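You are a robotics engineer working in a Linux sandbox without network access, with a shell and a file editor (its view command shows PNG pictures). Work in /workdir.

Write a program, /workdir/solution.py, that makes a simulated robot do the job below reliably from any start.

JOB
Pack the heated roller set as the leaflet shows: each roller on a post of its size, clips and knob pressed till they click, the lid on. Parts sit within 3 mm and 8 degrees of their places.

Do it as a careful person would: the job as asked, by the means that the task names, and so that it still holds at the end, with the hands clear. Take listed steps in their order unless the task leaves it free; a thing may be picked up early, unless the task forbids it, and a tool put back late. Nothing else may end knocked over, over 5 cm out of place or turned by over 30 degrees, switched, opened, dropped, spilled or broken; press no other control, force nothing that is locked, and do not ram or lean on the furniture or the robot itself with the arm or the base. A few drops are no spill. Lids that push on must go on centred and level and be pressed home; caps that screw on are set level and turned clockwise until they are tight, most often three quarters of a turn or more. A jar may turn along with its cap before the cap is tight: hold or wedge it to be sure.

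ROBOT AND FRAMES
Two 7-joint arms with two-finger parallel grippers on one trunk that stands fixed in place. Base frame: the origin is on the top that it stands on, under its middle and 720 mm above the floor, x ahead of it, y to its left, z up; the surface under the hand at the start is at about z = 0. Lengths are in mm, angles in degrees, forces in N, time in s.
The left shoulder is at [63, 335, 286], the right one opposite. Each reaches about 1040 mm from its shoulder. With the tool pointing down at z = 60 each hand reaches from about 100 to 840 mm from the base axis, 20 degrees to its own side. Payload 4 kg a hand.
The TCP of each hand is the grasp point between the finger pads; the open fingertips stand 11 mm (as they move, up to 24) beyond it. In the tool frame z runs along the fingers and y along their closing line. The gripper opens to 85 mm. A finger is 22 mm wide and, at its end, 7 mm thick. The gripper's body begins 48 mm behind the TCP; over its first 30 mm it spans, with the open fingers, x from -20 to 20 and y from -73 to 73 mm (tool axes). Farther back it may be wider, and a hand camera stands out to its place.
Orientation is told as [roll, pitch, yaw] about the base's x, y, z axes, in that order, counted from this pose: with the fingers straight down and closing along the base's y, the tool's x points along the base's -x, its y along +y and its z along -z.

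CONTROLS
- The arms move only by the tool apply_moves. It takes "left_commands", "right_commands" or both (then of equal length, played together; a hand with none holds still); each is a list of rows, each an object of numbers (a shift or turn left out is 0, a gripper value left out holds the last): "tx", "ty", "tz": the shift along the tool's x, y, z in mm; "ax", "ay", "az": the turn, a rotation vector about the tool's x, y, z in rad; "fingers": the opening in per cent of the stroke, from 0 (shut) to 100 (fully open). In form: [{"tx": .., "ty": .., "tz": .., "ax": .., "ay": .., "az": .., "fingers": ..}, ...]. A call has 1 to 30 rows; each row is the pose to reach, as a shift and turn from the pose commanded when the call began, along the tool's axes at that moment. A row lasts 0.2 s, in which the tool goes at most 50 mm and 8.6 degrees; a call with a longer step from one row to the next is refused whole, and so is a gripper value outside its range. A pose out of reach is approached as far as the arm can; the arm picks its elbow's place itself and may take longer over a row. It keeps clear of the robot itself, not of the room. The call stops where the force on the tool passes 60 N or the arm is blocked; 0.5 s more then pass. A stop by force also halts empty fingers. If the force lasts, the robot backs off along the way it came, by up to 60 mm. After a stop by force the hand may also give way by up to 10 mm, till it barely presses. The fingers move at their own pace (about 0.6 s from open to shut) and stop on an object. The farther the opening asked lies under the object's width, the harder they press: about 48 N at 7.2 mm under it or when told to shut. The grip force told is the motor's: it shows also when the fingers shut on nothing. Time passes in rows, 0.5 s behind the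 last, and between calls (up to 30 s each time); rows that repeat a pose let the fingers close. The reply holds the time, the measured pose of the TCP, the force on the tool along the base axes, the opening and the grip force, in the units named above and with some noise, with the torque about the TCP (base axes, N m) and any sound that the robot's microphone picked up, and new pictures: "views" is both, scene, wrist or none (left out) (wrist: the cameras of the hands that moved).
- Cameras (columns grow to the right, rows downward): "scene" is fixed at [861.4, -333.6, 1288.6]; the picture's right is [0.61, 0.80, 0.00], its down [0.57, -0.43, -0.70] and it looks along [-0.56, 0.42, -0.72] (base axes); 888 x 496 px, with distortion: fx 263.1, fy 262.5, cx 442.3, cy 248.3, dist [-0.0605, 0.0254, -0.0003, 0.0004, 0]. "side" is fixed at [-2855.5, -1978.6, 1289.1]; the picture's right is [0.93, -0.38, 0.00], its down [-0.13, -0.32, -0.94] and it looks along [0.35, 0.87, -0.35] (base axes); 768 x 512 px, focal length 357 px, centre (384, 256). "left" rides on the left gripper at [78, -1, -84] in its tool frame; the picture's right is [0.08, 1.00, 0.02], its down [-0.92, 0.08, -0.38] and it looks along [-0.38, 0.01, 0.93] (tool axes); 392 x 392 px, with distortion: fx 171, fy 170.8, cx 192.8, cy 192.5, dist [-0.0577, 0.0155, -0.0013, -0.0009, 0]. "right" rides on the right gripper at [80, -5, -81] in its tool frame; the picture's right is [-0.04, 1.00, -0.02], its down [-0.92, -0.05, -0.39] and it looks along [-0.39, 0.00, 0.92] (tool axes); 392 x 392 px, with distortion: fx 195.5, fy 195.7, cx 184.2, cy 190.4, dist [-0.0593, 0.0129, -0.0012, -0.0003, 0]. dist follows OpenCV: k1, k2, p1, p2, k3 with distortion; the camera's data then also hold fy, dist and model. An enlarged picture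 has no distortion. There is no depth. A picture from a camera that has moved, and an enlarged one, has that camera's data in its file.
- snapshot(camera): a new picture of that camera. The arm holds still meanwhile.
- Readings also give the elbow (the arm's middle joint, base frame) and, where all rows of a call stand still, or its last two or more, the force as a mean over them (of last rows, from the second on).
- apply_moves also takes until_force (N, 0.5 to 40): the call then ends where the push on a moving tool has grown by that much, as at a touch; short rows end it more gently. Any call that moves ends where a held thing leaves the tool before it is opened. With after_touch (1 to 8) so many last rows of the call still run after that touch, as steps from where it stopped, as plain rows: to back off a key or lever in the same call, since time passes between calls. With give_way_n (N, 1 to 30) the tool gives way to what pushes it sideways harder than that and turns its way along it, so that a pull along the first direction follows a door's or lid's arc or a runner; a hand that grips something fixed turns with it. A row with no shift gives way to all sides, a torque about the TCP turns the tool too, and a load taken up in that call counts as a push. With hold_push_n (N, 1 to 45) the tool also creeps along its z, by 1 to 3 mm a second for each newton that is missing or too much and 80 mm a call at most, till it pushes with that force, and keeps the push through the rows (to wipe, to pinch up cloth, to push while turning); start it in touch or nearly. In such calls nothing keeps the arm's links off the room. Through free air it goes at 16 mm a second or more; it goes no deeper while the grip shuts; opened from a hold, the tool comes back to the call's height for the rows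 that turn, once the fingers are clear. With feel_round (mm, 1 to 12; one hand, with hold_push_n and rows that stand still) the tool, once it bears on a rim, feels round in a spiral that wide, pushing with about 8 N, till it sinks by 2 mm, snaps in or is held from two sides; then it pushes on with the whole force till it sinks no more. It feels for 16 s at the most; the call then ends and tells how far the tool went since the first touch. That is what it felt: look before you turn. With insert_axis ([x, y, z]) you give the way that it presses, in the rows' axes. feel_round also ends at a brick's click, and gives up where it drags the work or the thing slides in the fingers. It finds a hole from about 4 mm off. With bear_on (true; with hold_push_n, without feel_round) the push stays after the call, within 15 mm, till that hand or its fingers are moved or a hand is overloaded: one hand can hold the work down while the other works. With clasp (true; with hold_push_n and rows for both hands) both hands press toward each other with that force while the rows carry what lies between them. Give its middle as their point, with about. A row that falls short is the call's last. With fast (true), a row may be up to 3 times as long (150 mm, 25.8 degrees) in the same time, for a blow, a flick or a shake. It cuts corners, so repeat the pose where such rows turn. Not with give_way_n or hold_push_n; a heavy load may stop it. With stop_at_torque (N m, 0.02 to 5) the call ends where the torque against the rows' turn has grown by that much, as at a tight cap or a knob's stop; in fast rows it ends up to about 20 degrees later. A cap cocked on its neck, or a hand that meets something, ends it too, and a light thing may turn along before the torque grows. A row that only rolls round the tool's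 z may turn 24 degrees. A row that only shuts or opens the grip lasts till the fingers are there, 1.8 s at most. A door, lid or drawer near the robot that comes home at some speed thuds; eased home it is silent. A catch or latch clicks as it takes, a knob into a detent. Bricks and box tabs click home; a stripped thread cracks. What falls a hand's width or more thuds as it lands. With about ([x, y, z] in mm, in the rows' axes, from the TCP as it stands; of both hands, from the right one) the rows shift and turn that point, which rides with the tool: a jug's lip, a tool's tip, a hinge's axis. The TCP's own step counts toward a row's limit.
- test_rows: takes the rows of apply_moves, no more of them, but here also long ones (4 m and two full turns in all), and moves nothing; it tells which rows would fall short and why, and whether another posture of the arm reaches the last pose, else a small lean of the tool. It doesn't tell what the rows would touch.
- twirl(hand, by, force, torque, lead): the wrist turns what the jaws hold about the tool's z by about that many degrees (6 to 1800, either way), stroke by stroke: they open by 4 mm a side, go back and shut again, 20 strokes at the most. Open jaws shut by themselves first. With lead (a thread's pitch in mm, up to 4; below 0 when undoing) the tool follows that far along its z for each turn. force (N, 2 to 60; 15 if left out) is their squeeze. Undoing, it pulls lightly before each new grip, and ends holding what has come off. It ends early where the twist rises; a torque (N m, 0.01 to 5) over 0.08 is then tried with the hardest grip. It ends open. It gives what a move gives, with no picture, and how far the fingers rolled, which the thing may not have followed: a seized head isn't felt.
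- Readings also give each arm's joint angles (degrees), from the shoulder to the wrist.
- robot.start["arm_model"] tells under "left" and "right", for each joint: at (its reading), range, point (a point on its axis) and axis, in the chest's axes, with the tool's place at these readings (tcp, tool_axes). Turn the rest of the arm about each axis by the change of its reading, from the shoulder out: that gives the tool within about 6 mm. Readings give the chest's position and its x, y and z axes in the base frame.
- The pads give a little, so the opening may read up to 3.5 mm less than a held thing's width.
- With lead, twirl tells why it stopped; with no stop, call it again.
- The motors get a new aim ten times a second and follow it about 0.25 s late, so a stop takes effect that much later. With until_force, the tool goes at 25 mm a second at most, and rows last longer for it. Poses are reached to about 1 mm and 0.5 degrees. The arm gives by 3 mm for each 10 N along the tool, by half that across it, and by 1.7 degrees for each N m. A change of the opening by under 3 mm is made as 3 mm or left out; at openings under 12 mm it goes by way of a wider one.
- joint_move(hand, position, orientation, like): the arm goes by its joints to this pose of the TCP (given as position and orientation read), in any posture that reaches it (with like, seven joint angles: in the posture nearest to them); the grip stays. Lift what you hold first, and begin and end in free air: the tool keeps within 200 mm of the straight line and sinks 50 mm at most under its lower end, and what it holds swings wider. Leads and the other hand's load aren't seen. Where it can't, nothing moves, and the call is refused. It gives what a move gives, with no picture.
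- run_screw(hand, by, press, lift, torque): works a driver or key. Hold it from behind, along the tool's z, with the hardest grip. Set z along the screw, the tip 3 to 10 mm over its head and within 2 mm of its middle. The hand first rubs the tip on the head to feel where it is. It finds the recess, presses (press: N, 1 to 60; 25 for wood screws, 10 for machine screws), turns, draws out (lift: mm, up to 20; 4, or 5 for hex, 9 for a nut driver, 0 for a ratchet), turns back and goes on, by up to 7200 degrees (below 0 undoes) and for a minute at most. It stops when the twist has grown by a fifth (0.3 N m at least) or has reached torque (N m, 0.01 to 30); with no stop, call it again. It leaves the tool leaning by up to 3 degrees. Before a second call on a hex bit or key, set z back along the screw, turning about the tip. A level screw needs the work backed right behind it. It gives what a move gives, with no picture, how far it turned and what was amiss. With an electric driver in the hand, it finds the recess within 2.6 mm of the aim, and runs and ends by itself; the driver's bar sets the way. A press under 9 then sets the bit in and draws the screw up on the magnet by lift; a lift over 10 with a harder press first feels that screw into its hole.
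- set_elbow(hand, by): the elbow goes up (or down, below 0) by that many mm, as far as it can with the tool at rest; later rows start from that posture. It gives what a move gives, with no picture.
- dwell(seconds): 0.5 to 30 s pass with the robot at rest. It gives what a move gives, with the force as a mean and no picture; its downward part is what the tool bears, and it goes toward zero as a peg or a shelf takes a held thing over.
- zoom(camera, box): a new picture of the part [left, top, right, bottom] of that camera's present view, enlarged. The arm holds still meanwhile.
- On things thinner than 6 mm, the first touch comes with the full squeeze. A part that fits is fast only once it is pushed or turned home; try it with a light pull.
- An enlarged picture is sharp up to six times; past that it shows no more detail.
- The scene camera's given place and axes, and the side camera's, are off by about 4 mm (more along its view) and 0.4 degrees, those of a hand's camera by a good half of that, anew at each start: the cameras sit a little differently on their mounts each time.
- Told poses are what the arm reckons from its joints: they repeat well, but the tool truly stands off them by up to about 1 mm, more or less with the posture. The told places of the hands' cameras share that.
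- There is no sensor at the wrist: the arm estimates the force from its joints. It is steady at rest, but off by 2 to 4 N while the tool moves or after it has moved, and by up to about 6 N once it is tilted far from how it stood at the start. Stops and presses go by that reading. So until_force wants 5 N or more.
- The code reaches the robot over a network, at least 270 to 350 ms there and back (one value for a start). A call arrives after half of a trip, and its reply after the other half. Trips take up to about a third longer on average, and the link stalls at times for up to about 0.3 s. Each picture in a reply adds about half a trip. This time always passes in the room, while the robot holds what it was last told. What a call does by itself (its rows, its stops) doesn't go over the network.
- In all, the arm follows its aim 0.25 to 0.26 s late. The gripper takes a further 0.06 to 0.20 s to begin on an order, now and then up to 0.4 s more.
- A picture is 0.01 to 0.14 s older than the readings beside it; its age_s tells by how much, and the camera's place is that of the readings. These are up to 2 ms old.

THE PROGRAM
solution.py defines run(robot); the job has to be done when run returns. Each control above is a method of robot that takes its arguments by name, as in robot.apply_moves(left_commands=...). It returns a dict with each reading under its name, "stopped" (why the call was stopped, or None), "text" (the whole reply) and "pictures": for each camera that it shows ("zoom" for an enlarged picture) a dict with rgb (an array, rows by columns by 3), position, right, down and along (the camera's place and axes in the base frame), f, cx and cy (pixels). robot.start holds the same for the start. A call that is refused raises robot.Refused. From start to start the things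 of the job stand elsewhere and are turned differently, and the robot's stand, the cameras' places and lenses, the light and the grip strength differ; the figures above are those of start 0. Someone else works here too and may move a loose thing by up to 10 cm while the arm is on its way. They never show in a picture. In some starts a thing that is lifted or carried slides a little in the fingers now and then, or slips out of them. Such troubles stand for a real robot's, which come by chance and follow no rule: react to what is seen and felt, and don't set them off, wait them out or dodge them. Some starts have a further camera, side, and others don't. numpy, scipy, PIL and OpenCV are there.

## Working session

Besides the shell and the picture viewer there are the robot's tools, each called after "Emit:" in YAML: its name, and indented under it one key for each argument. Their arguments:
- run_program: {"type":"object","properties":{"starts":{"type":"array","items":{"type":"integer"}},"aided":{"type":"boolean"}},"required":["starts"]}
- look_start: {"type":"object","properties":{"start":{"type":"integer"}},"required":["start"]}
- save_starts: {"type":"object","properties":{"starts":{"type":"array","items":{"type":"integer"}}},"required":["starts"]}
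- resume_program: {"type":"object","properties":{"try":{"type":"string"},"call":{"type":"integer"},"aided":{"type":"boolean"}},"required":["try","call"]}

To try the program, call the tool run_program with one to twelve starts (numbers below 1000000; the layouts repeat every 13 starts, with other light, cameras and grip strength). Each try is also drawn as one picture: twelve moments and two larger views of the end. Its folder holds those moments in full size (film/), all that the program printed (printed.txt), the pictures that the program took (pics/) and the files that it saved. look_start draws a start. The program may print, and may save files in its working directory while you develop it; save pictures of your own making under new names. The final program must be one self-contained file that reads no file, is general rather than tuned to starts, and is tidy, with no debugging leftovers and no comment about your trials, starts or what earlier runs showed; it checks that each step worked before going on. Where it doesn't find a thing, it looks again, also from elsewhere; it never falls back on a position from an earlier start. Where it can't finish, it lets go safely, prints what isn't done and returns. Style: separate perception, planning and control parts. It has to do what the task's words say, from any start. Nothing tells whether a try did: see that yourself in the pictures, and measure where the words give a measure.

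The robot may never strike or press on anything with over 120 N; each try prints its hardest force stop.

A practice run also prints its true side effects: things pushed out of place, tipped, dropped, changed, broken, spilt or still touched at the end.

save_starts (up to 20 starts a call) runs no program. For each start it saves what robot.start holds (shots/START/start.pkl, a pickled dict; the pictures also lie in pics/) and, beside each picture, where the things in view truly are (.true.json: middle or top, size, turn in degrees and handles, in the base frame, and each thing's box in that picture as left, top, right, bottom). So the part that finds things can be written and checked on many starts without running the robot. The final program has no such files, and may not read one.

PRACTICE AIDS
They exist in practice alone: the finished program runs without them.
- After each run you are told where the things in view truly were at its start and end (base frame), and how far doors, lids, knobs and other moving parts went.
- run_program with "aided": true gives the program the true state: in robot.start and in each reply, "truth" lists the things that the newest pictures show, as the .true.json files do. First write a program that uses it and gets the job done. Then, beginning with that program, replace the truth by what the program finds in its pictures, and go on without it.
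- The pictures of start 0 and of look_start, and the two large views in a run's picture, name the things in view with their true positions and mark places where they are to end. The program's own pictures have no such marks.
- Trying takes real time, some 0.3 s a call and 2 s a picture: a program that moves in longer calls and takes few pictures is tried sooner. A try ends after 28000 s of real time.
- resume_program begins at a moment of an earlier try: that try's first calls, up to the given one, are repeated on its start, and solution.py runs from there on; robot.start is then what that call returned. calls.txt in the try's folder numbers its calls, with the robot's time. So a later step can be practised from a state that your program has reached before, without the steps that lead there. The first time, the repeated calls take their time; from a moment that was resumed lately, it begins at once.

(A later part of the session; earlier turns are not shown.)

```bash
cd /workdir/dev && cat src/1_models.py
```

```text
"""Packs the heated roller set: rollers by size, clips, knob, then the lid.

The file has four parts: models (the shapes of the kit and of the hand), perception (pictures to
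poses), planning (grasps that are in reach and clear of the rest) and control (the moves, each one
checked). Lengths are in mm, angles in degrees and forces in N.
"""
from contextlib import suppress
from dataclasses import dataclass, field, replace
from functools import lru_cache
from itertools import islice, product

import cv2
import numpy as np
from scipy.ndimage import gaussian_filter1d, map_coordinates, median_filter
from scipy.optimize import minimize
from scipy.spatial.transform import Rotation

# ======================================================================================
# Models
# ======================================================================================

X, Y, Z = np.eye(3)


def turn(axis, degrees):
    return Rotation.from_rotvec(np.asarray(axis, float) * np.radians(degrees)).as_matrix()


def unit(v):
    return v / np.maximum(np.linalg.norm(v, axis=-1, keepdims=True), 1e-9)


def angle_between(a, b):
    return np.degrees(np.arccos(np.clip(unit(a) @ unit(b), -1, 1)))


def swing(a, b):
    """The shortest turn that takes the direction a to b."""
    return turn(unit(np.cross(a, b) + 1e-6 * np.cross(a, Y)), angle_between(a, b))


def wrap(degrees, period=360):
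    return (degrees + period / 2) % period - period / 2


def heading(v):
    return np.degrees(np.arctan2(v[1], v[0]))


def steps(reach, step):
    return np.arange(-int(reach / step), int(reach / step) + 1) * float(step)


def lattice(xs=(0,), ys=(0,), zs=(0,)):
    return np.stack(np.meshgrid(xs, ys, zs, indexing="ij"), -1).reshape(-1, 3).astype(float)


@dataclass(frozen=True, eq=False)
class Pose:
    """A place t, a rotation R and a scale s."""
    t: np.ndarray = field(default_factory=lambda: np.zeros(3))
    R: np.ndarray = field(default_factory=lambda: np.eye(3))
    s: float = 1.0

    def __call__(self, points):
        return self.s * np.asarray(points, float) @ self.R.T + self.t

    def __matmul__(self, other):
        return Pose(self(other.t), self.R @ other.R, self.s * other.s)

    @property
    def inverse(self):
        return Pose(-self.R.T @ self.t / self.s, self.R.T, 1 / self.s)

    @property
    def yaw(self):
        return heading(self.R[:, 1]) - 90

    @property
    def tilt(self):
        return angle_between(self.R[:, 2], Z)

    @property
    def rotation(self):
        return Rotation.from_matrix(self.R).as_rotvec(degrees=True)

    def shifted(self, by):
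        return Pose(self.t + by, self.R, self.s)

    def nudged(self, d, axes):
        """Changed by a shift d[:3] and a turn d[3:6] along the given axes, and by d[6] in scale."""
        return Pose(self.t + axes @ d[:3], turn(axes @ d[3:6], 1) @ self.R, self.s * (1 + sum(d[6:])))


def apart(a, b):
    """The level distance between two poses."""
    return np.hypot(*(a.t - b.t)[:2])


def lathe(profile, sides=48):
    """The corners of a round body with the given (radius, height) profile."""
    a = np.linspace(0, 2 * np.pi, sides, endpoint=False)
    return np.vstack([np.c_[r * np.cos(a), r * np.sin(a), np.full(sides, z)] for r, z in profile])


def extrusion(profile, half_length):
    """The corners of a prism along y with the given (x, z) profile."""
    return np.array([(x, y, z) for x, z in profile for y in (-half_length, half_length)], float)


def rounded_box(half, radius):
    a = np.radians(np.arange(-90, 91, 22.5))
    ball = lathe(zip(radius * np.cos(a), radius * np.sin(a)), 16)
    return np.vstack([ball[(ball * s >= -1e-9).all(1)] + s * (np.array(half) - radius)
                      for s in lattice((-1, 1), (-1, 1), (-1, 1))])


UPRIGHT, ON_SIDE, ON_END, OVERTURNED = np.eye(3), turn(Y, 90), turn(X, 90), turn(Y, 180)


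@dataclass(frozen=True, eq=False)
class Kind:
    """A kind of part. Its frame is at the middle of what is seen of it, z up, y along it."""
    name: str
    colour: str
    pieces: list            # convex bodies that make its outline in a picture
    half: tuple             # half its footprint as it stands
    foot: float             # heights of its ends
    top: float
    depths: tuple           # how far under its top the fingertips go, the best first
    rests: tuple            # the ways in which it can lie
    jaws: tuple = ()        # the axes along which the fingers may shut on it, the best first; none if round
    bore: float = 0.0
    snaps: bool = False     # has to be pressed till it clicks
    creases: tuple = ()     # further edges that show from above, each by its two ends

    @property
    def radius(self):
        return np.linalg.norm(np.vstack(self.pieces), axis=1).max()

    def rest_height(self, R):
        return -self.foot if R[2, 2] > 0.9 else -(np.vstack(self.pieces) @ R[2]).min()


def roller(name, colour, radius, bore):
    return Kind(name, colour, [lathe([(radius, -30), (radius, 30)])], (radius, radius), -30, 30,
                (24, 15), (UPRIGHT, ON_SIDE), bore=bore)


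def clip_pieces():
    wing = [(3.3, 2.5), (5.8, 2.5), (8.55, 16.4), (6.1, 16.4)]
    teeth = [(2.4, -1.5), (6.4, -1.5), (6.4, -12), (5.2, -16.5), (3.6, -16.5), (2.4, -13)]
    hinge = [(x, z) for x in (-6.2, 6.2) for z in (-1.5, 2.2)]
    halves = [extrusion(wing, 11), extrusion(teeth, 14)]
    return halves + [p * (-1, 1, 1) for p in halves] + [extrusion(hinge, 13.9)]


JUMBO = roller("jumbo roller", "pink", 19, 12.4)
LARGE = roller("large roller", "teal", 15, 9.4)
SMALL = roller("small roller", "yellow", 11.5, 6.6)
CLIP = Kind("clip", "white", clip_pieces(), (8.5, 14), -16.5, 16.5, (11, 8.5),
            (UPRIGHT, turn(Y, 86), ON_END, OVERTURNED), jaws=(Y, X), snaps=True,
            creases=tuple(((x, -10, 16.4), (x, 10, 16.4)) for x in (-8.55, -6.1, 6.1, 8.55)))
KNOB = Kind("knob", "yellow", [lathe([(14, -8.4), (14, 6.6), (13.5, 7.9), (12.2, 8.4)])], (14, 14), -8.4, 8.4,
            (12.5, 10), (UPRIGHT, ON_SIDE), snaps=True)
LID_ROOF = -10.8        # the clear cover's top, from the middle of the handle
ROOF_CORNERS = [(x, y, LID_ROOF) for x, y in ((75, 115), (-75, 115), (-75, -115), (75, -115))]
LID = Kind("lid", "plum", [rounded_box((7.9, 27.9, 10.8), 4.2)], (75, 115), -80.4, 10.8, (18,), (UPRIGHT,), jaws=(X,),
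           creases=tuple((ROOF_CORNERS[i - 1], ROOF_CORNERS[i]) for i in range(4)))
LEAFLET_ORDER = (JUMBO, LARGE, SMALL, CLIP, KNOB, LID)

# The base. Its frame is at the middle of the hot plate, x away from the clip rail, z up.
PLATE_HALF = (68.0, 107.8)
RIM_HEIGHT, RIM_WIDTH = 4.6, 3.0
BODY_X, BODY_Y, BODY_HEIGHT = (-127, 82), (-129, 129), 35.6
POST_HEIGHT, POST_TAPER = 49.4, 2.3
RAIL_X, RAIL_Y, RAIL_HEIGHT, BLOCK_HEIGHT = -103.0, (-64, 126), 19.6, 23.6
SLOTS_Y = (97, 53, 9, -35)
PIN, PIN_PROFILE = np.array([-103.0, -98.0, 0.0]), [(3, -0.4), (3, 9.4), (2.35, 10.4)]
POST_ROWS = {JUMBO: 45.0, LARGE: -5.0, SMALL: -49.0}
SEATS = {kind: [Pose(np.array([x, y, -kind.foot])) for y in (-84, -28, 28, 84)]
         for kind, x in POST_ROWS.items()}
SEATS[CLIP] = [Pose(np.array([RAIL_X, y, RAIL_HEIGHT + 3.0])) for y in SLOTS_Y]
SEATS[KNOB] = [Pose(PIN + (1.0 - KNOB.foot) * Z)]
SEATS[LID] = [Pose((-0.4 - LID.foot) * Z)]

# Room to leave: for the leaflet, which leans back behind the base, and for the robot's own stand.
LEAFLET_X, LEAFLET_Y, LEAFLET_HEIGHT, LEAFLET_SLOPE = 165, (-150, 330), 260, 0.5
STAND_REACH = 130
MAT_X, MAT_Y = (-80, 121), (-440, 281)      # the part of the mat on which things may be set aside
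RIDGE_HEIGHT = 20.0


def table_level(base):
    return base.t[2] - base.s * BODY_HEIGHT


@dataclass(frozen=True, eq=False)
class Part:
    kind: Kind
    pose: Pose

    @property
    def pieces(self):
        return [self.pose(piece) for piece in self.kind.pieces]

    @property
    def corners(self):
        return np.vstack(self.pieces)

    @property
    def extent(self):
        """Points that span all that is seen of it."""
        return np.vstack([self.corners] + [self.pose(ends) for ends in self.kind.creases])

    @property
    def footprint(self):
        (a, b), foot = self.kind.half, self.kind.foot
        return self.pose(lattice((-a, a), (-b, b), (foot,)))

    @property
    def top(self):
        return self.corners[:, 2].max()

    @property
    def upright(self):
        return self.pose.tilt < 20


# The hand, in the tool frame.
STROKE = 85.2
PAD_HALF_WIDTH, PAD_LENGTH = 11.0, 37.5
TOOL_DOWN = np.diag([-1.0, 1.0, -1.0])


def fingertip(gap):
    """How far beyond the TCP the fingertips stand at this opening."""
    return np.sqrt(57.5 ** 2 - (gap / 2 - 5.5) ** 2) - 33.0


def hand_boxes(gap):
    """The hand as boxes, each given by its x, y and z ranges; the pads come first."""
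    y, tip, w = gap / 2, fingertip(gap), PAD_HALF_WIDTH
    finger = [((-w, w), (y, y + 7), (tip - 37, tip)),
              ((-8, 8), (y + 7, y + 13), (tip - 37, tip - 6)),
              ((-18, 18), (y - 1, y + 16), (tip - 60, tip - 37)),
              ((-14, 14), (y + 16, y + 34), (tip - 60, tip - 43)),
              ((-20, 20), (10, 48 + y * 0.6), (-95, tip - 60)),
              ((-20, 20), (40, 63 + y * 0.25), (-95, tip - 75))]
    boxes = [(bx, (side * by[0], side * by[1]), bz) for bx, by, bz in finger for side in (1, -1)]
    return boxes + [((-20, 20), (-42, 42), (-95, -48)),        # palm
                    ((-56, 45), (-45, 45), (-160, -82)),       # body
                    ((62, 100), (-20, 20), (-115, -76))]       # camera
```

```bash
cd /workdir/dev && cat src/2_see.py
```

```text
# ======================================================================================
# Perception
# ======================================================================================

def camera_pose(picture):
    u, _, vt = np.linalg.svd(np.c_[picture["right"], picture["down"], picture["along"]])
    return Pose(np.array(picture["position"], float), u @ vt)


@dataclass
class Mount:
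    """A hand camera's place on the tool as told, and the correction that calibration finds."""
    told: Pose
    fix: Pose = field(default_factory=Pose)


def ramp(values, low, high):
    return np.clip((values - low) / (high - low), 0, 1)


def contrast(image, span):
    """By how much each pixel exceeds the median of the square of span pixels round it."""
    coarse = cv2.resize(image, None, fx=13 / span, fy=13 / span, interpolation=cv2.INTER_AREA)
    return image - cv2.resize(median_filter(coarse, 13), image.shape[::-1])


class View:
    """A picture of a hand camera with its geometry."""

    def __init__(self, picture, mount, gap):
        self.rgb = np.asarray(picture["rgb"], np.float32)
        self.size = np.array(self.rgb.shape[1::-1])
        self.focal = np.array([picture["f"], picture.get("fy", picture["f"])], float)
        self.centre = np.array([picture["cx"], picture["cy"]]) - 0.5
        self.dist = np.array(picture.get("dist", np.zeros(5)), float)
        self.told, self.gap = camera_pose(picture), gap
        self.tool = self.told @ mount.told.inverse
        self.camera = self.told @ mount.fix
        self._tints = None

    def project(self, points):
        camera = self.camera
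        q = (np.asarray(points, float) - camera.t) @ camera.R
        depth = np.maximum(q[..., 2], 1.0)
        x, y = q[..., 0] / depth, q[..., 1] / depth
        k1, k2, p1, p2, k3 = self.dist
        r = np.minimum(x * x + y * y, 4.0)
        g = 1 + r * (k1 + r * (k2 + r * k3))
        bent = [x * g + 2 * p1 * x * y + p2 * (r + 2 * x * x), y * g + p1 * (r + 2 * y * y) + 2 * p2 * x * y]
        return np.stack(bent, -1) * self.focal + self.centre

    def on_level(self, pixels, z):
        """Where the rays of these pixels meet the level z."""
        flat = ((np.asarray(pixels, float) - self.centre) / self.focal).reshape(-1, 1, 2)
        flat = cv2.undistortPoints(flat, np.eye(3), self.dist).reshape(-1, 2)
        camera = self.camera
        rays = np.c_[flat, np.ones(len(flat))] @ camera.R.T
        return camera.t + rays * ((z - camera.t[2]) / np.minimum(rays[:, 2:], -0.05))

    def mm_per_pixel(self, point):
        return self.camera.inverse(point)[2] / self.focal[0]

    def shows(self, pixels, margin=0):
        return ((pixels >= margin) & (pixels <= self.size - 1 - margin)).all(-1)

    def lookup(self, image, points, outside=0.0):
        pixels = self.project(points)
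        at = np.clip(np.rint(pixels), 0, self.size - 1).astype(int)
        return np.where(self.shows(pixels), image[at[..., 1], at[..., 0]], outside)

    def cover(self, pieces, grow=0):
        """The mask of the pixels that these convex bodies cover."""
        mask = np.zeros(self.rgb.shape[:2], np.uint8)
        for piece in pieces:
            corners = np.clip(self.project(piece), -4000, 4000)
            cv2.fillConvexPoly(mask, cv2.convexHull(np.rint(corners * 8).astype(np.int32)), 1, shift=3)
        return cv2.dilate(mask, np.ones((2 * grow + 1,) * 2, np.uint8)) > 0

    def hand_cover(self, grow=2):
        return self.cover([self.tool(lattice(*box)) for box in hand_boxes(self.gap)[:-2]], grow)

    def tints(self):
        """Log brightness, magenta against green and red against blue, all relative to the greys."""
        if self._tints is None:
            r, g, b = np.moveaxis(np.log(cv2.GaussianBlur(self.rgb, (0, 0), 0.7) + 12), 2, 0)
            maps = [(r + g + b) / 3, (r + b) / 2 - g, r - b]
            grey = (maps[0] > 4.1) & (maps[0] < 5.5) & (abs(maps[1]) < 0.17) & (abs(maps[2]) < 0.25)
            grey &= ~self.hand_cover()
            if grey.mean() < 0.02:
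                grey[:] = True
            self._tints = [m - np.median(m[grey]) for m in maps]
        return self._tints

    def likeness(self, colour, mm_per_pixel=2.0):
        """How much each pixel looks like that colour, from 0 to 1. Plum and white go by their surroundings."""
        light, magenta, warm = self.tints()
        if colour == "pink":
            return ramp(magenta, 0.06, 0.14) * ramp(light, -0.5, -0.25)
        if colour == "purple":
            return ramp(magenta, 0.08, 0.2) * ramp(light, 0.1, -0.2)
        if colour == "teal":
            return ramp(warm, -0.2, -0.45)
        if colour == "yellow":
            return ramp(warm, 0.15, 0.4) * ramp(magenta, -0.05, -0.14)
        if colour == "plum":
            return ramp(contrast(magenta - 0.3 * light, 170 / mm_per_pixel), 0.05, 0.13) * ramp(magenta, 0.03, 0.09)
        return ramp(contrast(light + warm / 2, 65 / mm_per_pixel), 0.04, 0.16) * ramp(np.hypot(magenta, warm / 2), 0.22, 0.16)


# ---- model edges: each is a pair of arrays, points and the directions of the edge at them ----

def join(edges):
    edges = list(edges)
    return np.vstack([e[0] for e in edges]), np.vstack([e[1] for e in edges])


def line_edge(a, b, spacing=4.0):
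    a, b = np.array(a, float), np.array(b, float)
    n = max(2, int(np.linalg.norm(b - a) / spacing))
    return a + (b - a) * (np.arange(n)[:, None] + 0.5) / n, np.tile(unit(b - a), (n, 1))


def circle_edge(centre, radius, n=32):
    spokes = lathe([(1, 0)], n)
    return np.array(centre) + radius * spokes, np.cross(Z, spokes)


def outline(view, pieces, n=120):
    """The silhouette of a union of convex bodies. It runs clockwise in the picture."""
    hulls = []
    for piece in pieces:
        pixels = view.project(piece).astype(np.float32)
        order = cv2.convexHull(pixels, returnPoints=False).ravel()
        hulls.append((piece[order], pixels[order]))
    spacing = max(cv2.arcLength(cv2.convexHull(np.vstack([h[1] for h in hulls])), True) / n, 1e-3)
    edges = []
    for corners, pixels in hulls:
        run = np.r_[0, np.cumsum(np.linalg.norm(np.roll(pixels, -1, 0) - pixels, axis=1))]
        at = np.arange(spacing / 2, run[-1], spacing)
        i = np.searchsorted(run, at) - 1
        sides = (np.roll(corners, -1, 0) - corners)[i]
        points = corners[i] + sides * ((at - run[i]) / (run[i + 1] - run[i]))[:, None]
        free, seen = np.ones(len(points), bool), view.project(points)
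        for _, other in hulls:
            if other is not pixels:
                along, off = unit(np.roll(other, -1, 0) - other), seen[:, None] - other
                free &= (along[:, 0] * off[..., 1] - along[:, 1] * off[..., 0] < -0.2).any(1)
        edges.append((points[free], unit(sides[free])))
    return join(edges)


def unhidden(view, edges, hidden):
    free = ~view.lookup(hidden, edges[0], True).astype(bool)
    return edges[0][free], edges[1][free]


def part_edges(view, kind, pose):
    """A part's silhouette, its creases and, of a roller, the two circles of the end that faces the camera."""
    edges = [outline(view, [pose(p) for p in kind.pieces])]
    height = pose.inverse(view.camera.t)[2]
    if kind.bore and abs(height) > kind.top + 15:
        for radius in (kind.bore, kind.half[0]):
            points, ways = circle_edge(np.sign(height) * kind.top * Z, radius, 40)
            edges.append((pose(points), ways @ pose.R.T))
    for a, b in map(pose, kind.creases):
        if height > kind.top + 15 and np.linalg.norm(b - a) > 40 * view.mm_per_pixel(pose.t):
            edges.append(line_edge(a, b, np.linalg.norm(b - a) / 15))
    return join(edges)


def base_edges(view, pose):
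    """Where bare metal meets the purple body: round the plate, on the rail and on the pin."""
    eye, (a, b) = pose.inverse(view.camera.t), PLATE_HALF
    edges = []
    for side in (1, -1):
        z = RIM_HEIGHT * (side * eye[0] > a)
        edges.append(line_edge((side * a, 3 - b, z), (side * a, b - 3, z)))
        z = RIM_HEIGHT * (side * eye[1] > b)
        edges.append(line_edge((3 - a, side * b, z), (a - 3, side * b, z)))
    near = np.sign(eye[0] - RAIL_X)
    for y in SLOTS_Y:
        x = RAIL_X - near * 1.6
        edges.append(line_edge((x, y - 10, RAIL_HEIGHT), (x, y + 10, RAIL_HEIGHT), 2))
    points, ways = join(edges)
    return join([(pose(points), ways @ pose.R.T), outline(view, [pose(lathe(PIN_PROFILE, 24) + PIN)], 20)])


def post_pieces(pose):
    return [pose(lathe([(kind.bore, 0), (kind.bore, POST_HEIGHT)], 12) + seat.t * (1, 1, 0))
            for kind in POST_ROWS for seat in SEATS[kind]]


def post_edges(pose):
    """The rims of the posts' tops."""
    return join(circle_edge(pose(seat.t * (1, 1, 0) + POST_HEIGHT * Z), pose.s * (kind.bore - POST_TAPER), 16)
                for kind in POST_ROWS for seat in SEATS[kind])


def roller_top_edges(pose, packed):
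    """The inner and outer rims of the packed rollers, which are given in the base's frame."""
    return [circle_edge((pose @ part.pose)(part.kind.top * Z), pose.s * radius, 16)
            for part in packed if part.kind.bore for radius in (part.kind.bore, part.kind.half[0])]


def finger_edges(view):
    """The edges of the pads that the hand's own camera sees best."""
    y, tip, w = view.gap / 2, fingertip(view.gap), PAD_HALF_WIDTH
    points, ways = join(edge for side in (1, -1) for edge in (
        line_edge((w - 3, side * y, tip), (3 - w, side * y, tip), 1.5),
        line_edge((-w, side * y, tip - 3), (-w, side * y, tip - 24), 1.5),
        line_edge((w, side * (y + 2), tip - PAD_LENGTH), (w, side * (y + 6), tip - PAD_LENGTH), 0.7)))
    return view.tool(points), ways @ view.tool.R.T


# ---- fitting models to pictures ----

def match_edges(view, edges, reach):
    """Looks for the picture's edge within reach (pixels) across each model edge.

    Gives the points that found one, how far off it is (pixels), and the gradient of that
    distance for a shift of the point.
    """
    points, ways = edges
    pixels = view.project(points)
    along = unit(view.project(points + 0.1 * ways) - pixels)
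    across = along[:, ::-1] * (-1, 1)
    offsets = steps(reach + 2, 0.25)
    grid = (pixels[:, None, None] + offsets[:, None, None] * across[:, None, None]
            + np.array([-1.0, 0.0, 1.0])[:, None] * along[:, None, None])
    profile = np.stack([map_coordinates(view.rgb[..., c], [grid[..., 1], grid[..., 0]], order=1,
                                        mode="nearest").mean(2) for c in range(3)], -1)
    slope = 4 * np.linalg.norm(gaussian_filter1d(profile, 2.5, axis=1, order=1), axis=2)
    before, peak, after = slope[:, 7:-9], slope[:, 8:-8], slope[:, 9:-7]
    offsets = offsets[8:-8]
    merit = np.where((peak >= before) & (peak > after), peak, 0) * np.exp(-0.5 * (offsets / reach) ** 2)
    at = np.arange(len(points)), merit.argmax(1)
    miss = offsets[at[1]] + 0.125 * (before[at] - after[at]) / (before[at] - 2 * peak[at] + after[at] - 1e-9)
    found = (merit[at] > 0) & (peak[at] > 4.5) & view.shows(pixels, 3)
    gradient = np.stack([((view.project(points + 0.01 * e) - pixels) * across).sum(1) * 100 for e in (X, Y, Z)], 1)
    return points[found], miss[found], gradient[found]


def motion_terms(points, gradient, origin, axes):
    """How the misses change with a shift along, and a turn about, the axes, and with the scale."""
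    arms = points - origin
    return np.c_[gradient @ axes, np.radians(np.cross(arms, gradient) @ axes), (arms * gradient).sum(1)]


def solve_robustly(terms, miss, leeway, so_far, reach):
    """The step that best explains the misses, heedless of outliers; leeway is each unknown's prior spread."""
    stiffness = (0.6 / np.maximum(leeway, 1e-6)) ** 2
    step = np.zeros(len(stiffness))
    for spread in np.geomspace(reach / 1.5, max(0.45, reach / 6), 10):
        weight = 1 / (1 + ((miss - terms @ step) / spread) ** 2) ** 2
        step = np.linalg.solve(terms.T @ (terms * weight[:, None]) + np.diag(stiffness),
                               terms.T @ (weight * miss) - stiffness * so_far)
    return step


def agreement(view, edges, tolerance=1.0):
    """The share of the model's edges that the picture bears out."""
    if len(edges[0]) < 12:
        return 0.0
    return float((abs(match_edges(view, edges, 1.5 + tolerance)[1]) < tolerance).sum() / len(edges[0]))


def fit_pose(views, edges_of, pose, leeway, reaches=(4, 3, 2, 1.5), axes=np.eye(3)):
    """Draws a pose onto the edges in the views. Gives it with the share of edges that agree."""
    leeway, so_far = np.r_[leeway, 0.0], np.zeros(7)
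    for reach in reaches:
        points, miss, gradient = map(np.concatenate, zip(*(match_edges(v, edges_of(v, pose), reach) for v in views)))
        step = solve_robustly(motion_terms(points, gradient, pose.t, axes), miss, leeway, so_far, reach)
        pose, so_far = pose.nudged(step, axes), so_far + step
    return pose, min(agreement(v, edges_of(v, pose), max(0.8, 0.4 / v.mm_per_pixel(pose.t))) for v in views)


def best_match(view, image, probes_of, poses, shifts):
    """Of all these poses under all these shifts, the one whose weighted probes score highest."""
    best = (-np.inf, None)
    for pose in poses:
        points, weights = probes_of(pose)
        scores = view.lookup(image, points + shifts[:, None]) @ weights
        if scores.max() > best[0]:
            best = (scores.max(), pose.shifted(shifts[scores.argmax()]))
    return best[1], best[0]


def blobs(mask, least):
    """The pixels of each patch of the mask with at least so many, the largest first."""
    count, labels, stats, _ = cv2.connectedComponentsWithStats(mask.astype(np.uint8))
    order = sorted(range(1, count), key=lambda i: -stats[i, cv2.CC_STAT_AREA])
    return [np.argwhere(labels == i)[:, ::-1] for i in order if stats[i, cv2.CC_STAT_AREA] >= least]


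# ---- the base and the cameras' calibration ----

def visible_base_edges(pose, packed=(), in_front=()):
    """A function that gives the edges of the base and its packed rollers, less what is hidden."""
    masks = {}

    def edges_of(view, at):
        if view not in masks:
            above = view.cover(in_front, 2) | view.hand_cover()
            parts = above | view.cover([pose(piece) for part in packed for piece in part.pieces], 2)
            masks[view] = above, parts, parts | view.cover(post_pieces(pose), 2)
        above, parts, posts = masks[view]
        return join([unhidden(view, edges, above) for edges in roller_top_edges(at, packed)]
                    + [unhidden(view, post_edges(at), parts), unhidden(view, base_edges(view, at), posts)])
    return edges_of


def fit_base(view, guess, slack, packed=(), in_front=()):
    """The base near where it is thought to be (within slack), and how well it fits."""
    widest = max(2.0, 1.5 * slack / view.mm_per_pixel(guess.t))
    return fit_pose([view], visible_base_edges(guess, packed, in_front), guess,
                    slack * np.array([1, 1, 0.5, 0, 0, 0.2]), np.geomspace(widest, 1.5, 4))


def find_base(view, level, scale=1.0, packed=()):
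    """Searches the picture for the base, with its plate at about that level and these parts packed on it."""
    grid = lattice(np.arange(-142, 100, 7), steps(143, 11))
    x, y = grid[:, 0], abs(grid[:, 1])
    frame = (x > BODY_X[0]) & (x < BODY_X[1]) & (y < BODY_Y[1]) & ((abs(x) > PLATE_HALF[0]) | (y > PLATE_HALF[1]))
    weights = np.where(frame, 1 / frame.sum(), -1 / (~frame).sum())
    purple = view.likeness("purple")

    def probes_of(pose):
        return pose(grid), weights

    for pixels in blobs(purple > 0.5, 400)[:2]:
        middle = view.on_level(pixels, level).mean(0)
        poses = [Pose(middle, turn(Z, a), scale) for a in range(0, 360, 8)]
        pose, _ = best_match(view, purple, probes_of, poses, lattice(steps(96, 8), steps(64, 8)))
        for reach in (8, 2):
            poses = [Pose(view.on_level(view.project(pose.t), pose.t[2] + dz)[0], turn(Z, a) @ pose.R, scale)
                     for a in steps(0.75 * reach, reach / 4) for dz in steps(3 * reach, reach)]
            pose, score = best_match(view, purple, probes_of, poses, lattice(*[steps(reach, reach / 4)] * 2))
        for slack in (5.0, 3.0):
            pose, quality = fit_base(view, pose, slack, packed)
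        if score > 0.4 and quality > 0.5:
            return pose
    return None


def calibrate(views, base, scale_leeway):
    """Finds how a camera sits on its mount, from views of its own fingers and of the base from several sides.

    Gives the camera's correction, the base's pose and scale, and the share of edges that agree.
    """
    fix = Pose()
    leeway = np.array([10, 10, 10, 0, 0, 3, scale_leeway, 3, 3, 5, 0.4, 0.4, 0.4])
    so_far = np.zeros(len(leeway))
    for reach in (12, 9, 6, 4, 3, 2, 1.5):
        edges_of, terms, misses = visible_base_edges(base), [], []
        for view in views:
            view.camera = view.told @ fix
            for edges, on_base in ((edges_of(view, base), 1), (finger_edges(view), 0)):
                points, miss, gradient = match_edges(view, edges, reach)
                terms.append(np.c_[on_base * motion_terms(points, gradient, base.t, np.eye(3)),
                                   -motion_terms(points, gradient, view.camera.t, view.camera.R)[:, :6]])
                misses.append(miss)
        step = solve_robustly(np.vstack(terms), np.concatenate(misses), leeway, so_far, reach)
        base, so_far = base.nudged(step[:7], np.eye(3)), so_far + step
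        fix = fix.nudged(step[7:], fix.R)
    return fix, base, min(agreement(view, edges_of(view, base)) for view in views)
```

```bash
cd /workdir/dev && cat src/3_parts.py; cat fake.py d.py n.sh calls.py; ls . ../runs
```

```text
# ---- the parts ----

SURVEY_RADIUS = 280     # how far from under the camera parts are looked for
TOLERANCE = 3.0         # how far from its place a packed part may sit


def contour_probes(view, kind, pose):
    """Points within a part's silhouette, with weights that add up to 1, and just outside it, to -0.5."""
    n = 40
    points, ways = outline(view, [pose(p) for p in kind.pieces], n)
    outward = max(1.5, 1.3 * view.mm_per_pixel(pose.t)) * unit(np.cross(ways, points - view.camera.t))
    if kind.bore and pose.tilt < 45:
        inner = pose(lathe([((kind.bore + kind.half[0]) / 2, kind.top)], n))
    else:
        inner = 0.55 * points + 0.45 * pose.t
    rings = {0.65: points - outward, 0.35: inner, -0.5: points + 1.3 * outward}
    return np.vstack(list(rings.values())), np.concatenate([np.full(len(r), w / len(r)) for w, r in rings.items()])


def colour_share(view, part):
    """How much of what is in view of the part has its colour."""
    points, weights = contour_probes(view, part.kind, part.pose)
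    points = points[(weights > 0) & ~view.lookup(view.hand_cover(), points, True).astype(bool)]
    image = view.likeness(part.kind.colour, view.mm_per_pixel(part.pose.t))
    return float(view.lookup(image, points).sum() / max(len(points), 20))


def fit_part(views, part, leeway, slack, masks=None, axes=np.eye(3)):
    """Draws a part that is placed to within slack onto its edges outside the masks. Gives it with the share that agree."""
    hidden = {view: view.hand_cover() | (masks[i] if masks else False) for i, view in enumerate(views)}
    widest = max(2.0, slack / views[-1].mm_per_pixel(part.pose.t))
    pose, quality = fit_pose(views, lambda view, at: unhidden(view, part_edges(view, part.kind, at), hidden[view]),
                             part.pose, leeway, np.geomspace(widest, max(1.5, widest / 6), 4), axes)
    return Part(part.kind, pose), quality


def match_blob(view, image, pixels, kinds, level, scale):
    """The part, resting on that level, that best explains these pixels, if any does; with its merit."""
    hull = cv2.convexHull(pixels.astype(np.int32))[:, 0]
    best = (0.0, None)
    for kind, rest in sorted(((k, r) for k in kinds for r in k.rests), key=lambda way: way[1] is not UPRIGHT):
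        if rest is not UPRIGHT and best[0] > 2.6:
            break
        rim = view.on_level(hull, level + scale * kind.rest_height(rest))
        middle, reach = (rim.max(0) + rim.min(0)) / 2, np.minimum(np.ptp(rim, axis=0) / 2, 90)
        lying = abs(rest[2, 2]) < 0.5
        yaws = range(0, 360 if lying and not kind.bore else 180, 15 if lying or kind.jaws else 180)
        poses = [Pose(middle, turn(Z, a) @ rest, scale) for a in yaws]
        pose, score = best_match(view, image, lambda at: contour_probes(view, kind, at), poses,
                                 lattice(steps(reach[0], 3), steps(reach[1], 3)))
        if score < 0.5:
            continue
        part, quality = fit_part([view], Part(kind, pose), (3, 3, 2, 0, 0, 8 * (len(yaws) > 1)), 3.5)
        merit = score + 2 * quality + 0.25 * part.upright
        if kind.bore and part.upright:
            merit += agreement(view, circle_edge(part.pose(kind.top * Z), scale * kind.bore), 1.5) - 0.4
        if quality > 0.45 and (kind.bore or score + quality > 1.3) and merit > best[0]:
            best = (merit, part)
    return best


def find_parts(view, colour, level, scale, hidden):
    """The parts of this colour that rest on that level, outside the hidden pixels; the surest first."""
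    kinds = [kind for kind in LEAFLET_ORDER if kind.colour == colour]
    coarseness = view.mm_per_pixel(view.on_level(view.size / 2, level)[0])
    image = view.likeness(colour, coarseness) * ~hidden
    least, found = 130 / coarseness ** 2, []
    waiting = [pixels for pixels in blobs(image > 0.5, least) if len(pixels) < (25 if CLIP in kinds else 150) * least]
    for pixels in islice(waiting, 16):
        merit, part = match_blob(view, image, pixels, kinds, level, scale)
        if part:
            found.append((merit, part))
            image = image * ~view.cover(part.pieces, 1)
            remains = np.zeros(image.shape, bool)
            remains[pixels[:, 1], pixels[:, 0]] = True
            waiting += blobs(remains & (image > 0.5), 2 * least)
    return [part for _, part in sorted(found, key=lambda entry: -entry[0])]


def outside_work_area(view, layout):
    """The pixels that show the hand, the robot's stand, the leaflet or what lies beyond the mat."""
    pixels = lattice(np.arange(2, view.size[1], 4), np.arange(2, view.size[0], 4))[:, 1::-1]
    ground = view.on_level(pixels, table_level(layout))
    x, y, _ = layout.inverse(ground).T
    outside = (ground[:, 0] < STAND_REACH) | (x > np.where(y > LEAFLET_Y[0], LEAFLET_X, 260)) | (abs(y + 100) > 600)
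    outside |= np.linalg.norm((ground - view.camera.t)[:, :2], axis=1) > 1.25 * SURVEY_RADIUS
    outside = outside.reshape(view.size[1] // 4, -1).astype(np.uint8)
    return (cv2.resize(outside, tuple(view.size), interpolation=cv2.INTER_NEAREST) > 0) | view.hand_cover()


def base_cover(view, base):
    body = lattice(BODY_X, BODY_Y, (-BODY_HEIGHT, 0))
    rail = lattice((RAIL_X - 7, RAIL_X + 7), RAIL_Y, (0, BLOCK_HEIGHT))
    return view.cover([base(body), base(rail)] + post_pieces(base), 2)


def edge_search(view, kind, poses, shifts, blur):
    """For each pose, the shift that lays most of the part's edges on the picture's; the best first."""
    smooth = cv2.GaussianBlur(view.rgb, (0, 0), blur)
    slopes = np.stack(np.gradient(smooth, axis=(1, 0)), -1) * blur
    slopes = np.take_along_axis(slopes, np.linalg.norm(slopes, axis=3).argmax(2)[..., None, None], 2)[:, :, 0]
    hidden = view.hand_cover()
    slopes *= ~hidden[..., None] / (np.linalg.norm(slopes, axis=2, keepdims=True) + 4)
    found = []
    for pose in poses:
        points, ways = part_edges(view, kind, pose)
        along = unit(view.project(points + 0.1 * ways) - view.project(points))
        at = np.clip(np.rint(view.project(points + shifts[:, None])), 0, view.size - 1).astype(int)
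        met = slopes[at[..., 1], at[..., 0]]
        scores = (abs(met[..., 0] * along[:, 1] - met[..., 1] * along[:, 0]) - abs((met * along).sum(2))).mean(1)
        found.append((scores.max(), pose.shifted(shifts[scores.argmax()])))
    return [pose for _, pose in sorted(found, key=lambda entry: -entry[0])]


def find_held(view, part):
    """The part in the fingers, which may have slid or turned along the pads, and how well it fits."""
    axes, coarseness = view.tool.R, view.mm_per_pixel(part.pose.t)

    def fit(pose, looseness):
        leeway = (0.2 * looseness * coarseness, 0.3, 0.3 * looseness * coarseness, 0.2, 0.7 * looseness * coarseness, 0.3)
        return fit_part([view], Part(part.kind, pose), leeway, 1.0, axes=axes)

    def merit(found):
        change = part.pose.inverse @ found[0].pose
        return found[1] - min(0.15, 0.02 * (np.linalg.norm(change.t) + np.linalg.norm(change.rotation)))
    best = fit(part.pose, 1)
    for reach, step, freely in ((9, 0.5, False), (4, 0.6, True), (15, 1.3, True)):     # straight down is likeliest
        if best[1] > 0.78:
            break
        poses = [replace(part.pose, R=turn(axes[:, 1], a) @ part.pose.R) for a in steps(2 * reach * freely, 2.5 * step)]
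        shifts = lattice(steps(reach * freely, step), (0,), steps(reach, step) + reach / 3)
        shifts = shifts @ axes.T if freely else -shifts
        guesses = edge_search(view, part.kind, poses, shifts, max(1.0, 0.4 * step / coarseness))
        best = max([best] + [fit(guess, 8 if freely else 1) for guess in guesses[:3]], key=merit)
    return best


# ---- parts that have fallen, and may lie anywhere and any way ----

def patch_near(view, kind, place, hidden):
    """The mask of the patches of the kind's colour that a part at about this place can account for."""
    coarseness = view.mm_per_pixel(place)
    coloured = ((view.likeness(kind.colour, coarseness) > 0.5) & ~hidden).astype(np.uint8)
    coloured = cv2.morphologyEx(coloured, cv2.MORPH_OPEN, np.ones((int(0.12 * kind.radius / coarseness) | 1,) * 2))
    mask = np.zeros(hidden.shape, bool)
    for pixels in blobs(coloured, 0.08 * (kind.radius / coarseness) ** 2):
        if np.linalg.norm(pixels.mean(0) - view.project(place)) * coarseness < kind.radius + 8:
            mask[pixels[:, 1], pixels[:, 0]] = True
    return mask


def triangulate(views, masks):
    """The point nearest to the rays through the masks' middles."""
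    rays = [unit(view.on_level(np.argwhere(mask).mean(0)[::-1], 0)[0] - view.camera.t) for view, mask in zip(views, masks)]
    across = [np.eye(3) - np.outer(ray, ray) for ray in rays]
    return np.linalg.solve(sum(across), sum(a @ view.camera.t for a, view in zip(across, views)))


def overlap_with(views, masks, kind, others):
    """A function that tells how well a part at a pose covers the masks, where the others may hide some of it."""
    shrink, corners = 4, np.vstack(kind.pieces)
    cuts = np.cumsum([len(piece) for piece in kind.pieces])[:-1]
    patches = [mask[::shrink, ::shrink] for mask in masks]
    bare = [(~mask * np.where(view.cover(others) | view.hand_cover(), 0.15, 1.0))[::shrink, ::shrink]
            for view, mask in zip(views, masks)]

    def overlap(pose):
        shared = whole = 0.0
        for view, patch, cost in zip(views, patches, bare):
            drawn = np.zeros(patch.shape, np.uint8)
            for piece in np.split(np.rint(view.project(pose(corners)) * 8 / shrink).astype(np.int32), cuts):
                cv2.fillConvexPoly(drawn, cv2.convexHull(piece), 1, shift=3)
            shared += drawn[patch].sum()
            whole += patch.sum() + (drawn * cost).sum()
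        return shared / whole
    return overlap


def right_way_up(views, part):
    """Settles what the outline of a round part leaves open: which of its ends is its top."""
    pose = part.pose
    if part.kind.bore:
        wrong = pose.tilt > 90
    elif part.kind is KNOB:     # its socket is underneath
        view = max(views, key=lambda view: abs(unit(pose.inverse(view.camera.t))[2]))
        facing = np.sign(pose.inverse(view.camera.t)[2])
        middle, ring = (np.median(view.lookup(view.tints()[0], pose(lathe([(r, facing * KNOB.top)])))) for r in (1.5, 7))
        note('socket', ring - middle, facing)
        wrong = (ring - middle > 0.15) == (facing > 0)
    else:
        wrong = False
    return Part(part.kind, replace(pose, R=pose.R @ OVERTURNED)) if wrong else part


def fit_stray(views, kind, place, scale, hidden, others):
    """The part at about this place in any attitude, from several views of it; None if they show none."""
    for _ in range(2):
        masks = [patch_near(view, kind, place, mask) for view, mask in zip(views, hidden)]
        seen = [i for i, mask in enumerate(masks) if mask.any()]
        if len(seen) < 2:
            return None
        place = triangulate([views[i] for i in seen], [masks[i] for i in seen])
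    overlap = overlap_with(views, masks, kind, others)
    attitudes = [turn(Z, yaw) @ turn(Y, tilt) @ turn(Z, spin)
                 for tilt in range(0, 1 if kind is LID else 181 if kind is CLIP else 91, 30)
                 for yaw in range(0, 360, 30 if tilt % 180 else 360) for spin in range(0, 180, 30 if kind.jaws else 180)]
    strides, fits = np.vstack([np.zeros(6), np.diag([4.0, 4, 4, 14, 14, 14])]), []
    for guess in sorted((Pose(place, R, scale) for R in attitudes), key=overlap)[-(14 if kind is CLIP else 5):]:
        step = minimize(lambda d: -overlap(guess.nudged(d, np.eye(3))), np.zeros(6), method="Nelder-Mead",
                        options={"initial_simplex": strides, "maxfev": 130}).x
        part, quality = fit_part(views, Part(kind, guess.nudged(step, np.eye(3))), (1, 1, 1, 3, 3, 3), 2.0,
                                 [view.cover(others, 1) & ~mask for view, mask in zip(views, grown(masks))])
        fits.append((overlap(part.pose), quality, part))
    covered, quality, part = max(fits, key=lambda fit: fit[0] + 0.7 * fit[1])
    note('stray', kind.name, part.pose.t, part.pose.R[:, 2], covered, quality, truth=part)
    return right_way_up(views, part) if covered + 0.7 * quality > 0.85 else None


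def grown(masks):
    return [cv2.dilate(mask.astype(np.uint8), np.ones((9, 9))) > 0 for mask in masks]


# ---- packed parts, and all that is known ----

def fits_seat(part, seat):
    """Whether the part is centred on the seat, with no corner standing high."""
    high = (part.footprint[:, 2] - seat(part.kind.foot * Z)[2]).max()
    note('fits?', part.kind.name, part.pose.t - seat.t, part.pose.tilt, wrap(part.pose.yaw - seat.yaw, 180) * bool(part.kind.jaws), high)
    return apart(part.pose, seat) < TOLERANCE and high < TOLERANCE


def is_seated(view, kind, seat):
    """Whether the picture shows a part of this kind in that seat."""
    part, quality = fit_part([view], Part(kind, seat), (0.5, 0.5, 3) + (0.5 * (kind is LID),) * 3, 2.5)
    note('seated?', quality, colour_share(view, part))
    return quality > 0.45 and colour_share(view, part) > 0.3 and fits_seat(part, seat)


class Table:
    """What is known of the things on the table. It changes only by what pictures show."""

    def __init__(self, base):
        self.base = self.layout = base      # the layout stays where the base was first seen
        self.loose = []
        self.filled = []                    # the kinds and numbers of the filled seats
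        self.phantoms = []                  # kinds and places that a closer look did not bear out

    def seat(self, kind, index):
        return self.base @ SEATS[kind][index]

    def free_seats(self):
        """The kinds and numbers of the seats that are still to be filled, in the leaflet's order."""
        return [(kind, i) for kind in LEAFLET_ORDER for i in range(len(SEATS[kind])) if (kind, i) not in self.filled]

    def packed(self, base=Pose()):
        """The packed parts, on a base that stands there."""
        return [Part(kind, base @ SEATS[kind][i]) for kind, i in self.filled]

    def track_base(self, view, slack, in_front=()):
        """Draws the base onto the picture. Tells whether it was found within slack of its place."""
        pose, quality = fit_base(view, self.base, slack, self.packed(), in_front)
        note('base', pose.t - self.base.t, wrap(pose.yaw - self.base.yaw), quality)
        if quality > 0.5:
            self.base = pose
        return quality > 0.5

    def regain_base(self, view):
        """Finds the base again after it was moved. Tells whether that worked."""
        pose = find_base(view, self.base.t[2], self.base.s, self.packed())
        if pose:
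            self.base = replace(pose, t=view.on_level(view.project(pose.t), self.base.t[2])[0])
        return pose is not None

    def parts_in(self, view, colours):
        hidden = outside_work_area(view, self.layout) | base_cover(view, self.base)
        hidden |= view.cover([piece for part in self.packed(self.base) for piece in part.pieces], 2)
        parts, level = [], table_level(self.layout)
        for colour in colours:
            hidden |= view.cover([piece for part in parts for piece in part.pieces], 2)
            if colour == CLIP.colour:       # lit patches between the rollers' shadows would pass for clips
                shadows = [part.pose.t + lathe([(75, -30)], 16) for part in parts if part.kind.bore]
                parts += find_parts(view, colour, level, self.base.s, hidden | view.cover(shadows))
            else:
                parts += find_parts(view, colour, level, self.base.s, hidden)
        return parts

    def survey(self, view):
        """Renews the list of loose parts for the area under the camera."""
        def in_sight(part):
            return apart(part.pose, view.camera) < SURVEY_RADIUS and view.shows(view.project(part.pose.t), 8)
        seen = self.parts_in(view, dict.fromkeys(kind.colour for kind in LEAFLET_ORDER))
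        parts = [part for part in seen if in_sight(part)] + [part for part in self.loose if not in_sight(part)]
        lids = [part for part in parts + self.loose if part.kind is LID]      # there is only one
        self.loose = [part for part in parts if part.kind is not LID] + lids[:1]

    def doubted(self, kind, place):
        return any(other is kind and np.linalg.norm(where - place) < 8 for other, where in self.phantoms)

    def candidates(self, kind):
        return [part for part in self.loose if part.kind is kind and not self.doubted(kind, part.pose.t)]

    def accounted_for(self, view, kind):
        """The pixels in which the kind's colour is no sign of a part that is missing."""
        alike = [part for part in self.loose + self.packed(self.base) if part.kind.colour == kind.colour]
        return outside_work_area(view, self.layout) | view.cover([piece for part in alike for piece in part.pieces], 2)

    def sightings(self, view, kind):
        """Places where the picture shows a patch of the kind's colour that no known part explains."""
        level = self.base.t[2] + 60 * (kind is LID)
        coarseness = view.mm_per_pixel(view.on_level(view.size / 2, level)[0])
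        coloured = (view.likeness(kind.colour, coarseness) > 0.5) & ~self.accounted_for(view, kind)
        coloured = cv2.morphologyEx(coloured.astype(np.uint8), cv2.MORPH_OPEN, np.ones((3, 3)))
        area = (kind.radius / coarseness) ** 2
        places = [view.on_level(pixels.mean(0), level)[0] for pixels in blobs(coloured, 0.25 * area) if len(pixels) < 6 * area]
        return [place for place in places
                if np.linalg.norm((place - view.camera.t)[:2]) < SURVEY_RADIUS and not self.doubted(kind, place)]

    def standing_at(self, view, kind, place):
        """The part of this kind that a close picture shows upright on the mat at about this place, if any."""
        parts = [part for part in self.parts_in(view, [kind.colour]) if np.linalg.norm(part.pose.t - place) < 12]
        return next((part for part in parts if part.kind is kind and right_way_up([view], part).upright), None)

    def stray_at(self, views, kind, place):
        """The part of this kind that these pictures show at about this place in any attitude, if any."""
        others = post_pieces(self.base) + [piece for part in self.loose + self.packed(self.base) for piece in part.pieces]
        return fit_stray(views, kind, place, self.base.s, [self.accounted_for(view, kind) for view in views], others)
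exec(open('/workdir/dev/d.py').read())
import re
def fake(run,upto,side='left'):
    L,V,M=load(run)
    class R: start=L[0][2];Refused=KeyError
    P=Packer(R);P.arm=P.arms[side=='right']
    zs=sorted(V)[4:8]
    cam=[V[i].camera for i in zs]
    f,b,q=calibrate([V[i] for i in zs],find_base(V[zs[0]],36),0)
    P.table=T=Table(b)
    cur=None
    for l in open('/workdir/runs/%s/notes.txt'%run):
        m=re.match(r'#(\d+) ===== (.*) (\d) ',l)
        if m and int(m[1])<=upto: cur=(m[2],int(m[3]))
    for k,i in T.free_seats():
        if (k.name,i)==cur: break
        T.filled.append((k,i))
    return P,T,L,V
def show(parts): return [(p.kind.name[:2],p.pose.t.round().tolist(),round(p.pose.tilt)) for p in parts]
import pickle,glob,sys,os,time,json
src=''.join(open(f).read() for f in sorted(glob.glob('/workdir/dev/src/*.py')))
open('/tmp/_src.py','w').write(src)
exec(compile(src,'/tmp/_src.py','exec'))
note=lambda *a,**k:print(*[round(float(x),3) if isinstance(x,(float,np.floating)) else x for x in a])
np.set_printoptions(precision=2, suppress=True, linewidth=200)
def toolpose(r,n):
    return Pose(np.array(r[n+'_position'],float),Rotation.from_euler('xyz',r[n+'_orientation'],degrees=True).as_matrix()@TOOL_DOWN)
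def load(run):
    L=pickle.load(open(glob.glob('/workdir/runs/%s/log.pkl'%run)[0],'rb'))
    st=L[0][2];M={n:Mount(toolpose(st,n).inverse@camera_pose(st['pictures'][n])) for n in('left','right')}
    V={};last=st
    for n,(t,R) in L[0][1].items(): M[n].fix=Pose(t,R)
    for i,(n,kw,r) in enumerate(L):
        if n=='mount': M[kw['name']].fix=Pose(kw['t'],kw['R']);continue
        if 'left_finger_gap' in r: last=r
        if n in('snapshot','zoom') and 'pictures' in r:
            p=dict(list(r['pictures'].values())[0]);p['rgb']=cv2.imdecode(p['rgb'],1)
            v=View(p,M[kw['camera']],last[kw['camera']+'_finger_gap']);v.name=kw['camera'];v.kind=n;v.last=last;v.box=kw.get('box');V[i]=v
    return L,V,M
def draw(v,edges=(),k=2,reach=None,texts=()):
    im=cv2.resize(v.rgb.astype(np.uint8)[...,::-1],None,fx=k,fy=k,interpolation=cv2.INTER_CUBIC)
    cols=[(0,0,255),(0,255,0),(255,0,0),(0,255,255)]
    for j,e in enumerate(edges):
        for p in v.project(e[0]):
            cv2.circle(im,tuple(np.rint(((np.clip(p,-999,999)+.5)*k-.5)*8).astype(int).tolist()),6,cols[j%4],-1,cv2.LINE_AA,3)
    im=im[::-1,::-1].copy()
    for j,t in enumerate(texts): cv2.putText(im,t,(3,12+13*j),0,0.42,(0,0,0),3);cv2.putText(im,t,(3,12+13*j),0,0.42,(0,255,255),1)
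    return im
def sheet(ims,cols,out='/tmp/m.png',scale=1):
    H=max(i.shape[0] for i in ims);W=max(i.shape[1] for i in ims)
    M=np.zeros(((len(ims)+cols-1)//cols*H,cols*W,3),np.uint8)
    for k,i in enumerate(ims): M[k//cols*H:k//cols*H+i.shape[0],k%cols*W:k%cols*W+i.shape[1]]=i
    cv2.imwrite(out,M if scale==1 else cv2.resize(M,None,fx=scale,fy=scale,interpolation=cv2.INTER_AREA))
rv=lambda R:Rotation.from_matrix(R).as_rotvec(degrees=True)
n () 
{ 
    awk -v a=$2 -v b=$3 '{s=$0; sub(/^ *#/,"",s); if($1!="PRINT")k=s+0; if(k>=a&&k<=b)print}' $1/notes.txt | grep -v " ease " | cut -c1-${4:-170}
}
import pickle,glob,sys
L=pickle.load(open(glob.glob('/workdir/runs/%s/log.pkl'%sys.argv[1])[0],'rb'))
for rng in sys.argv[2:]:
  a,b=map(int,rng.split('-'))
  for i in range(a,min(b+1,len(L))):
    n,kw,r=L[i];h='left' if 'left_commands' in kw else 'right'
    print(i,n[:5],{k[:10]:(v if 'comm' not in k else (len(v),{a:round(b,2) for a,b in v[-1].items() if abs(b)>.005})) for k,v in kw.items() if k not in('insert_axis','box')},*[r.get(h+'_'+k,'') for k in('position','orientation','contact_force','finger_gap')],r.get('clock',''),r.get('heard',''),r.get('stopped') or '')
.:
build.sh
calls.py
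col.py
col2.py
d.py
ed.py
exp1.py
exp2.py
fake.py
g.py
held.py
kin.py
lib0.py
mont.py
n.sh
src
src_bak1
t1.py
t10.py
t11.py
t12.py
t13.py
t2.py
t3.py
t3m.py
t4.py
t5.py
t6.py
t7.py
t8.py
t9.py
wrap.py
x.pkl
x2.pkl
x3.pkl

../runs:
002_start1
003_start0
004_start0
005_start0
006_start0
007_start11
007_start12
007_start2
009_start11
010_start11
011_start11
011_start2
011_start5
012_start1
012_start11
012_start3
012_start4
012_start6
012_start7
```

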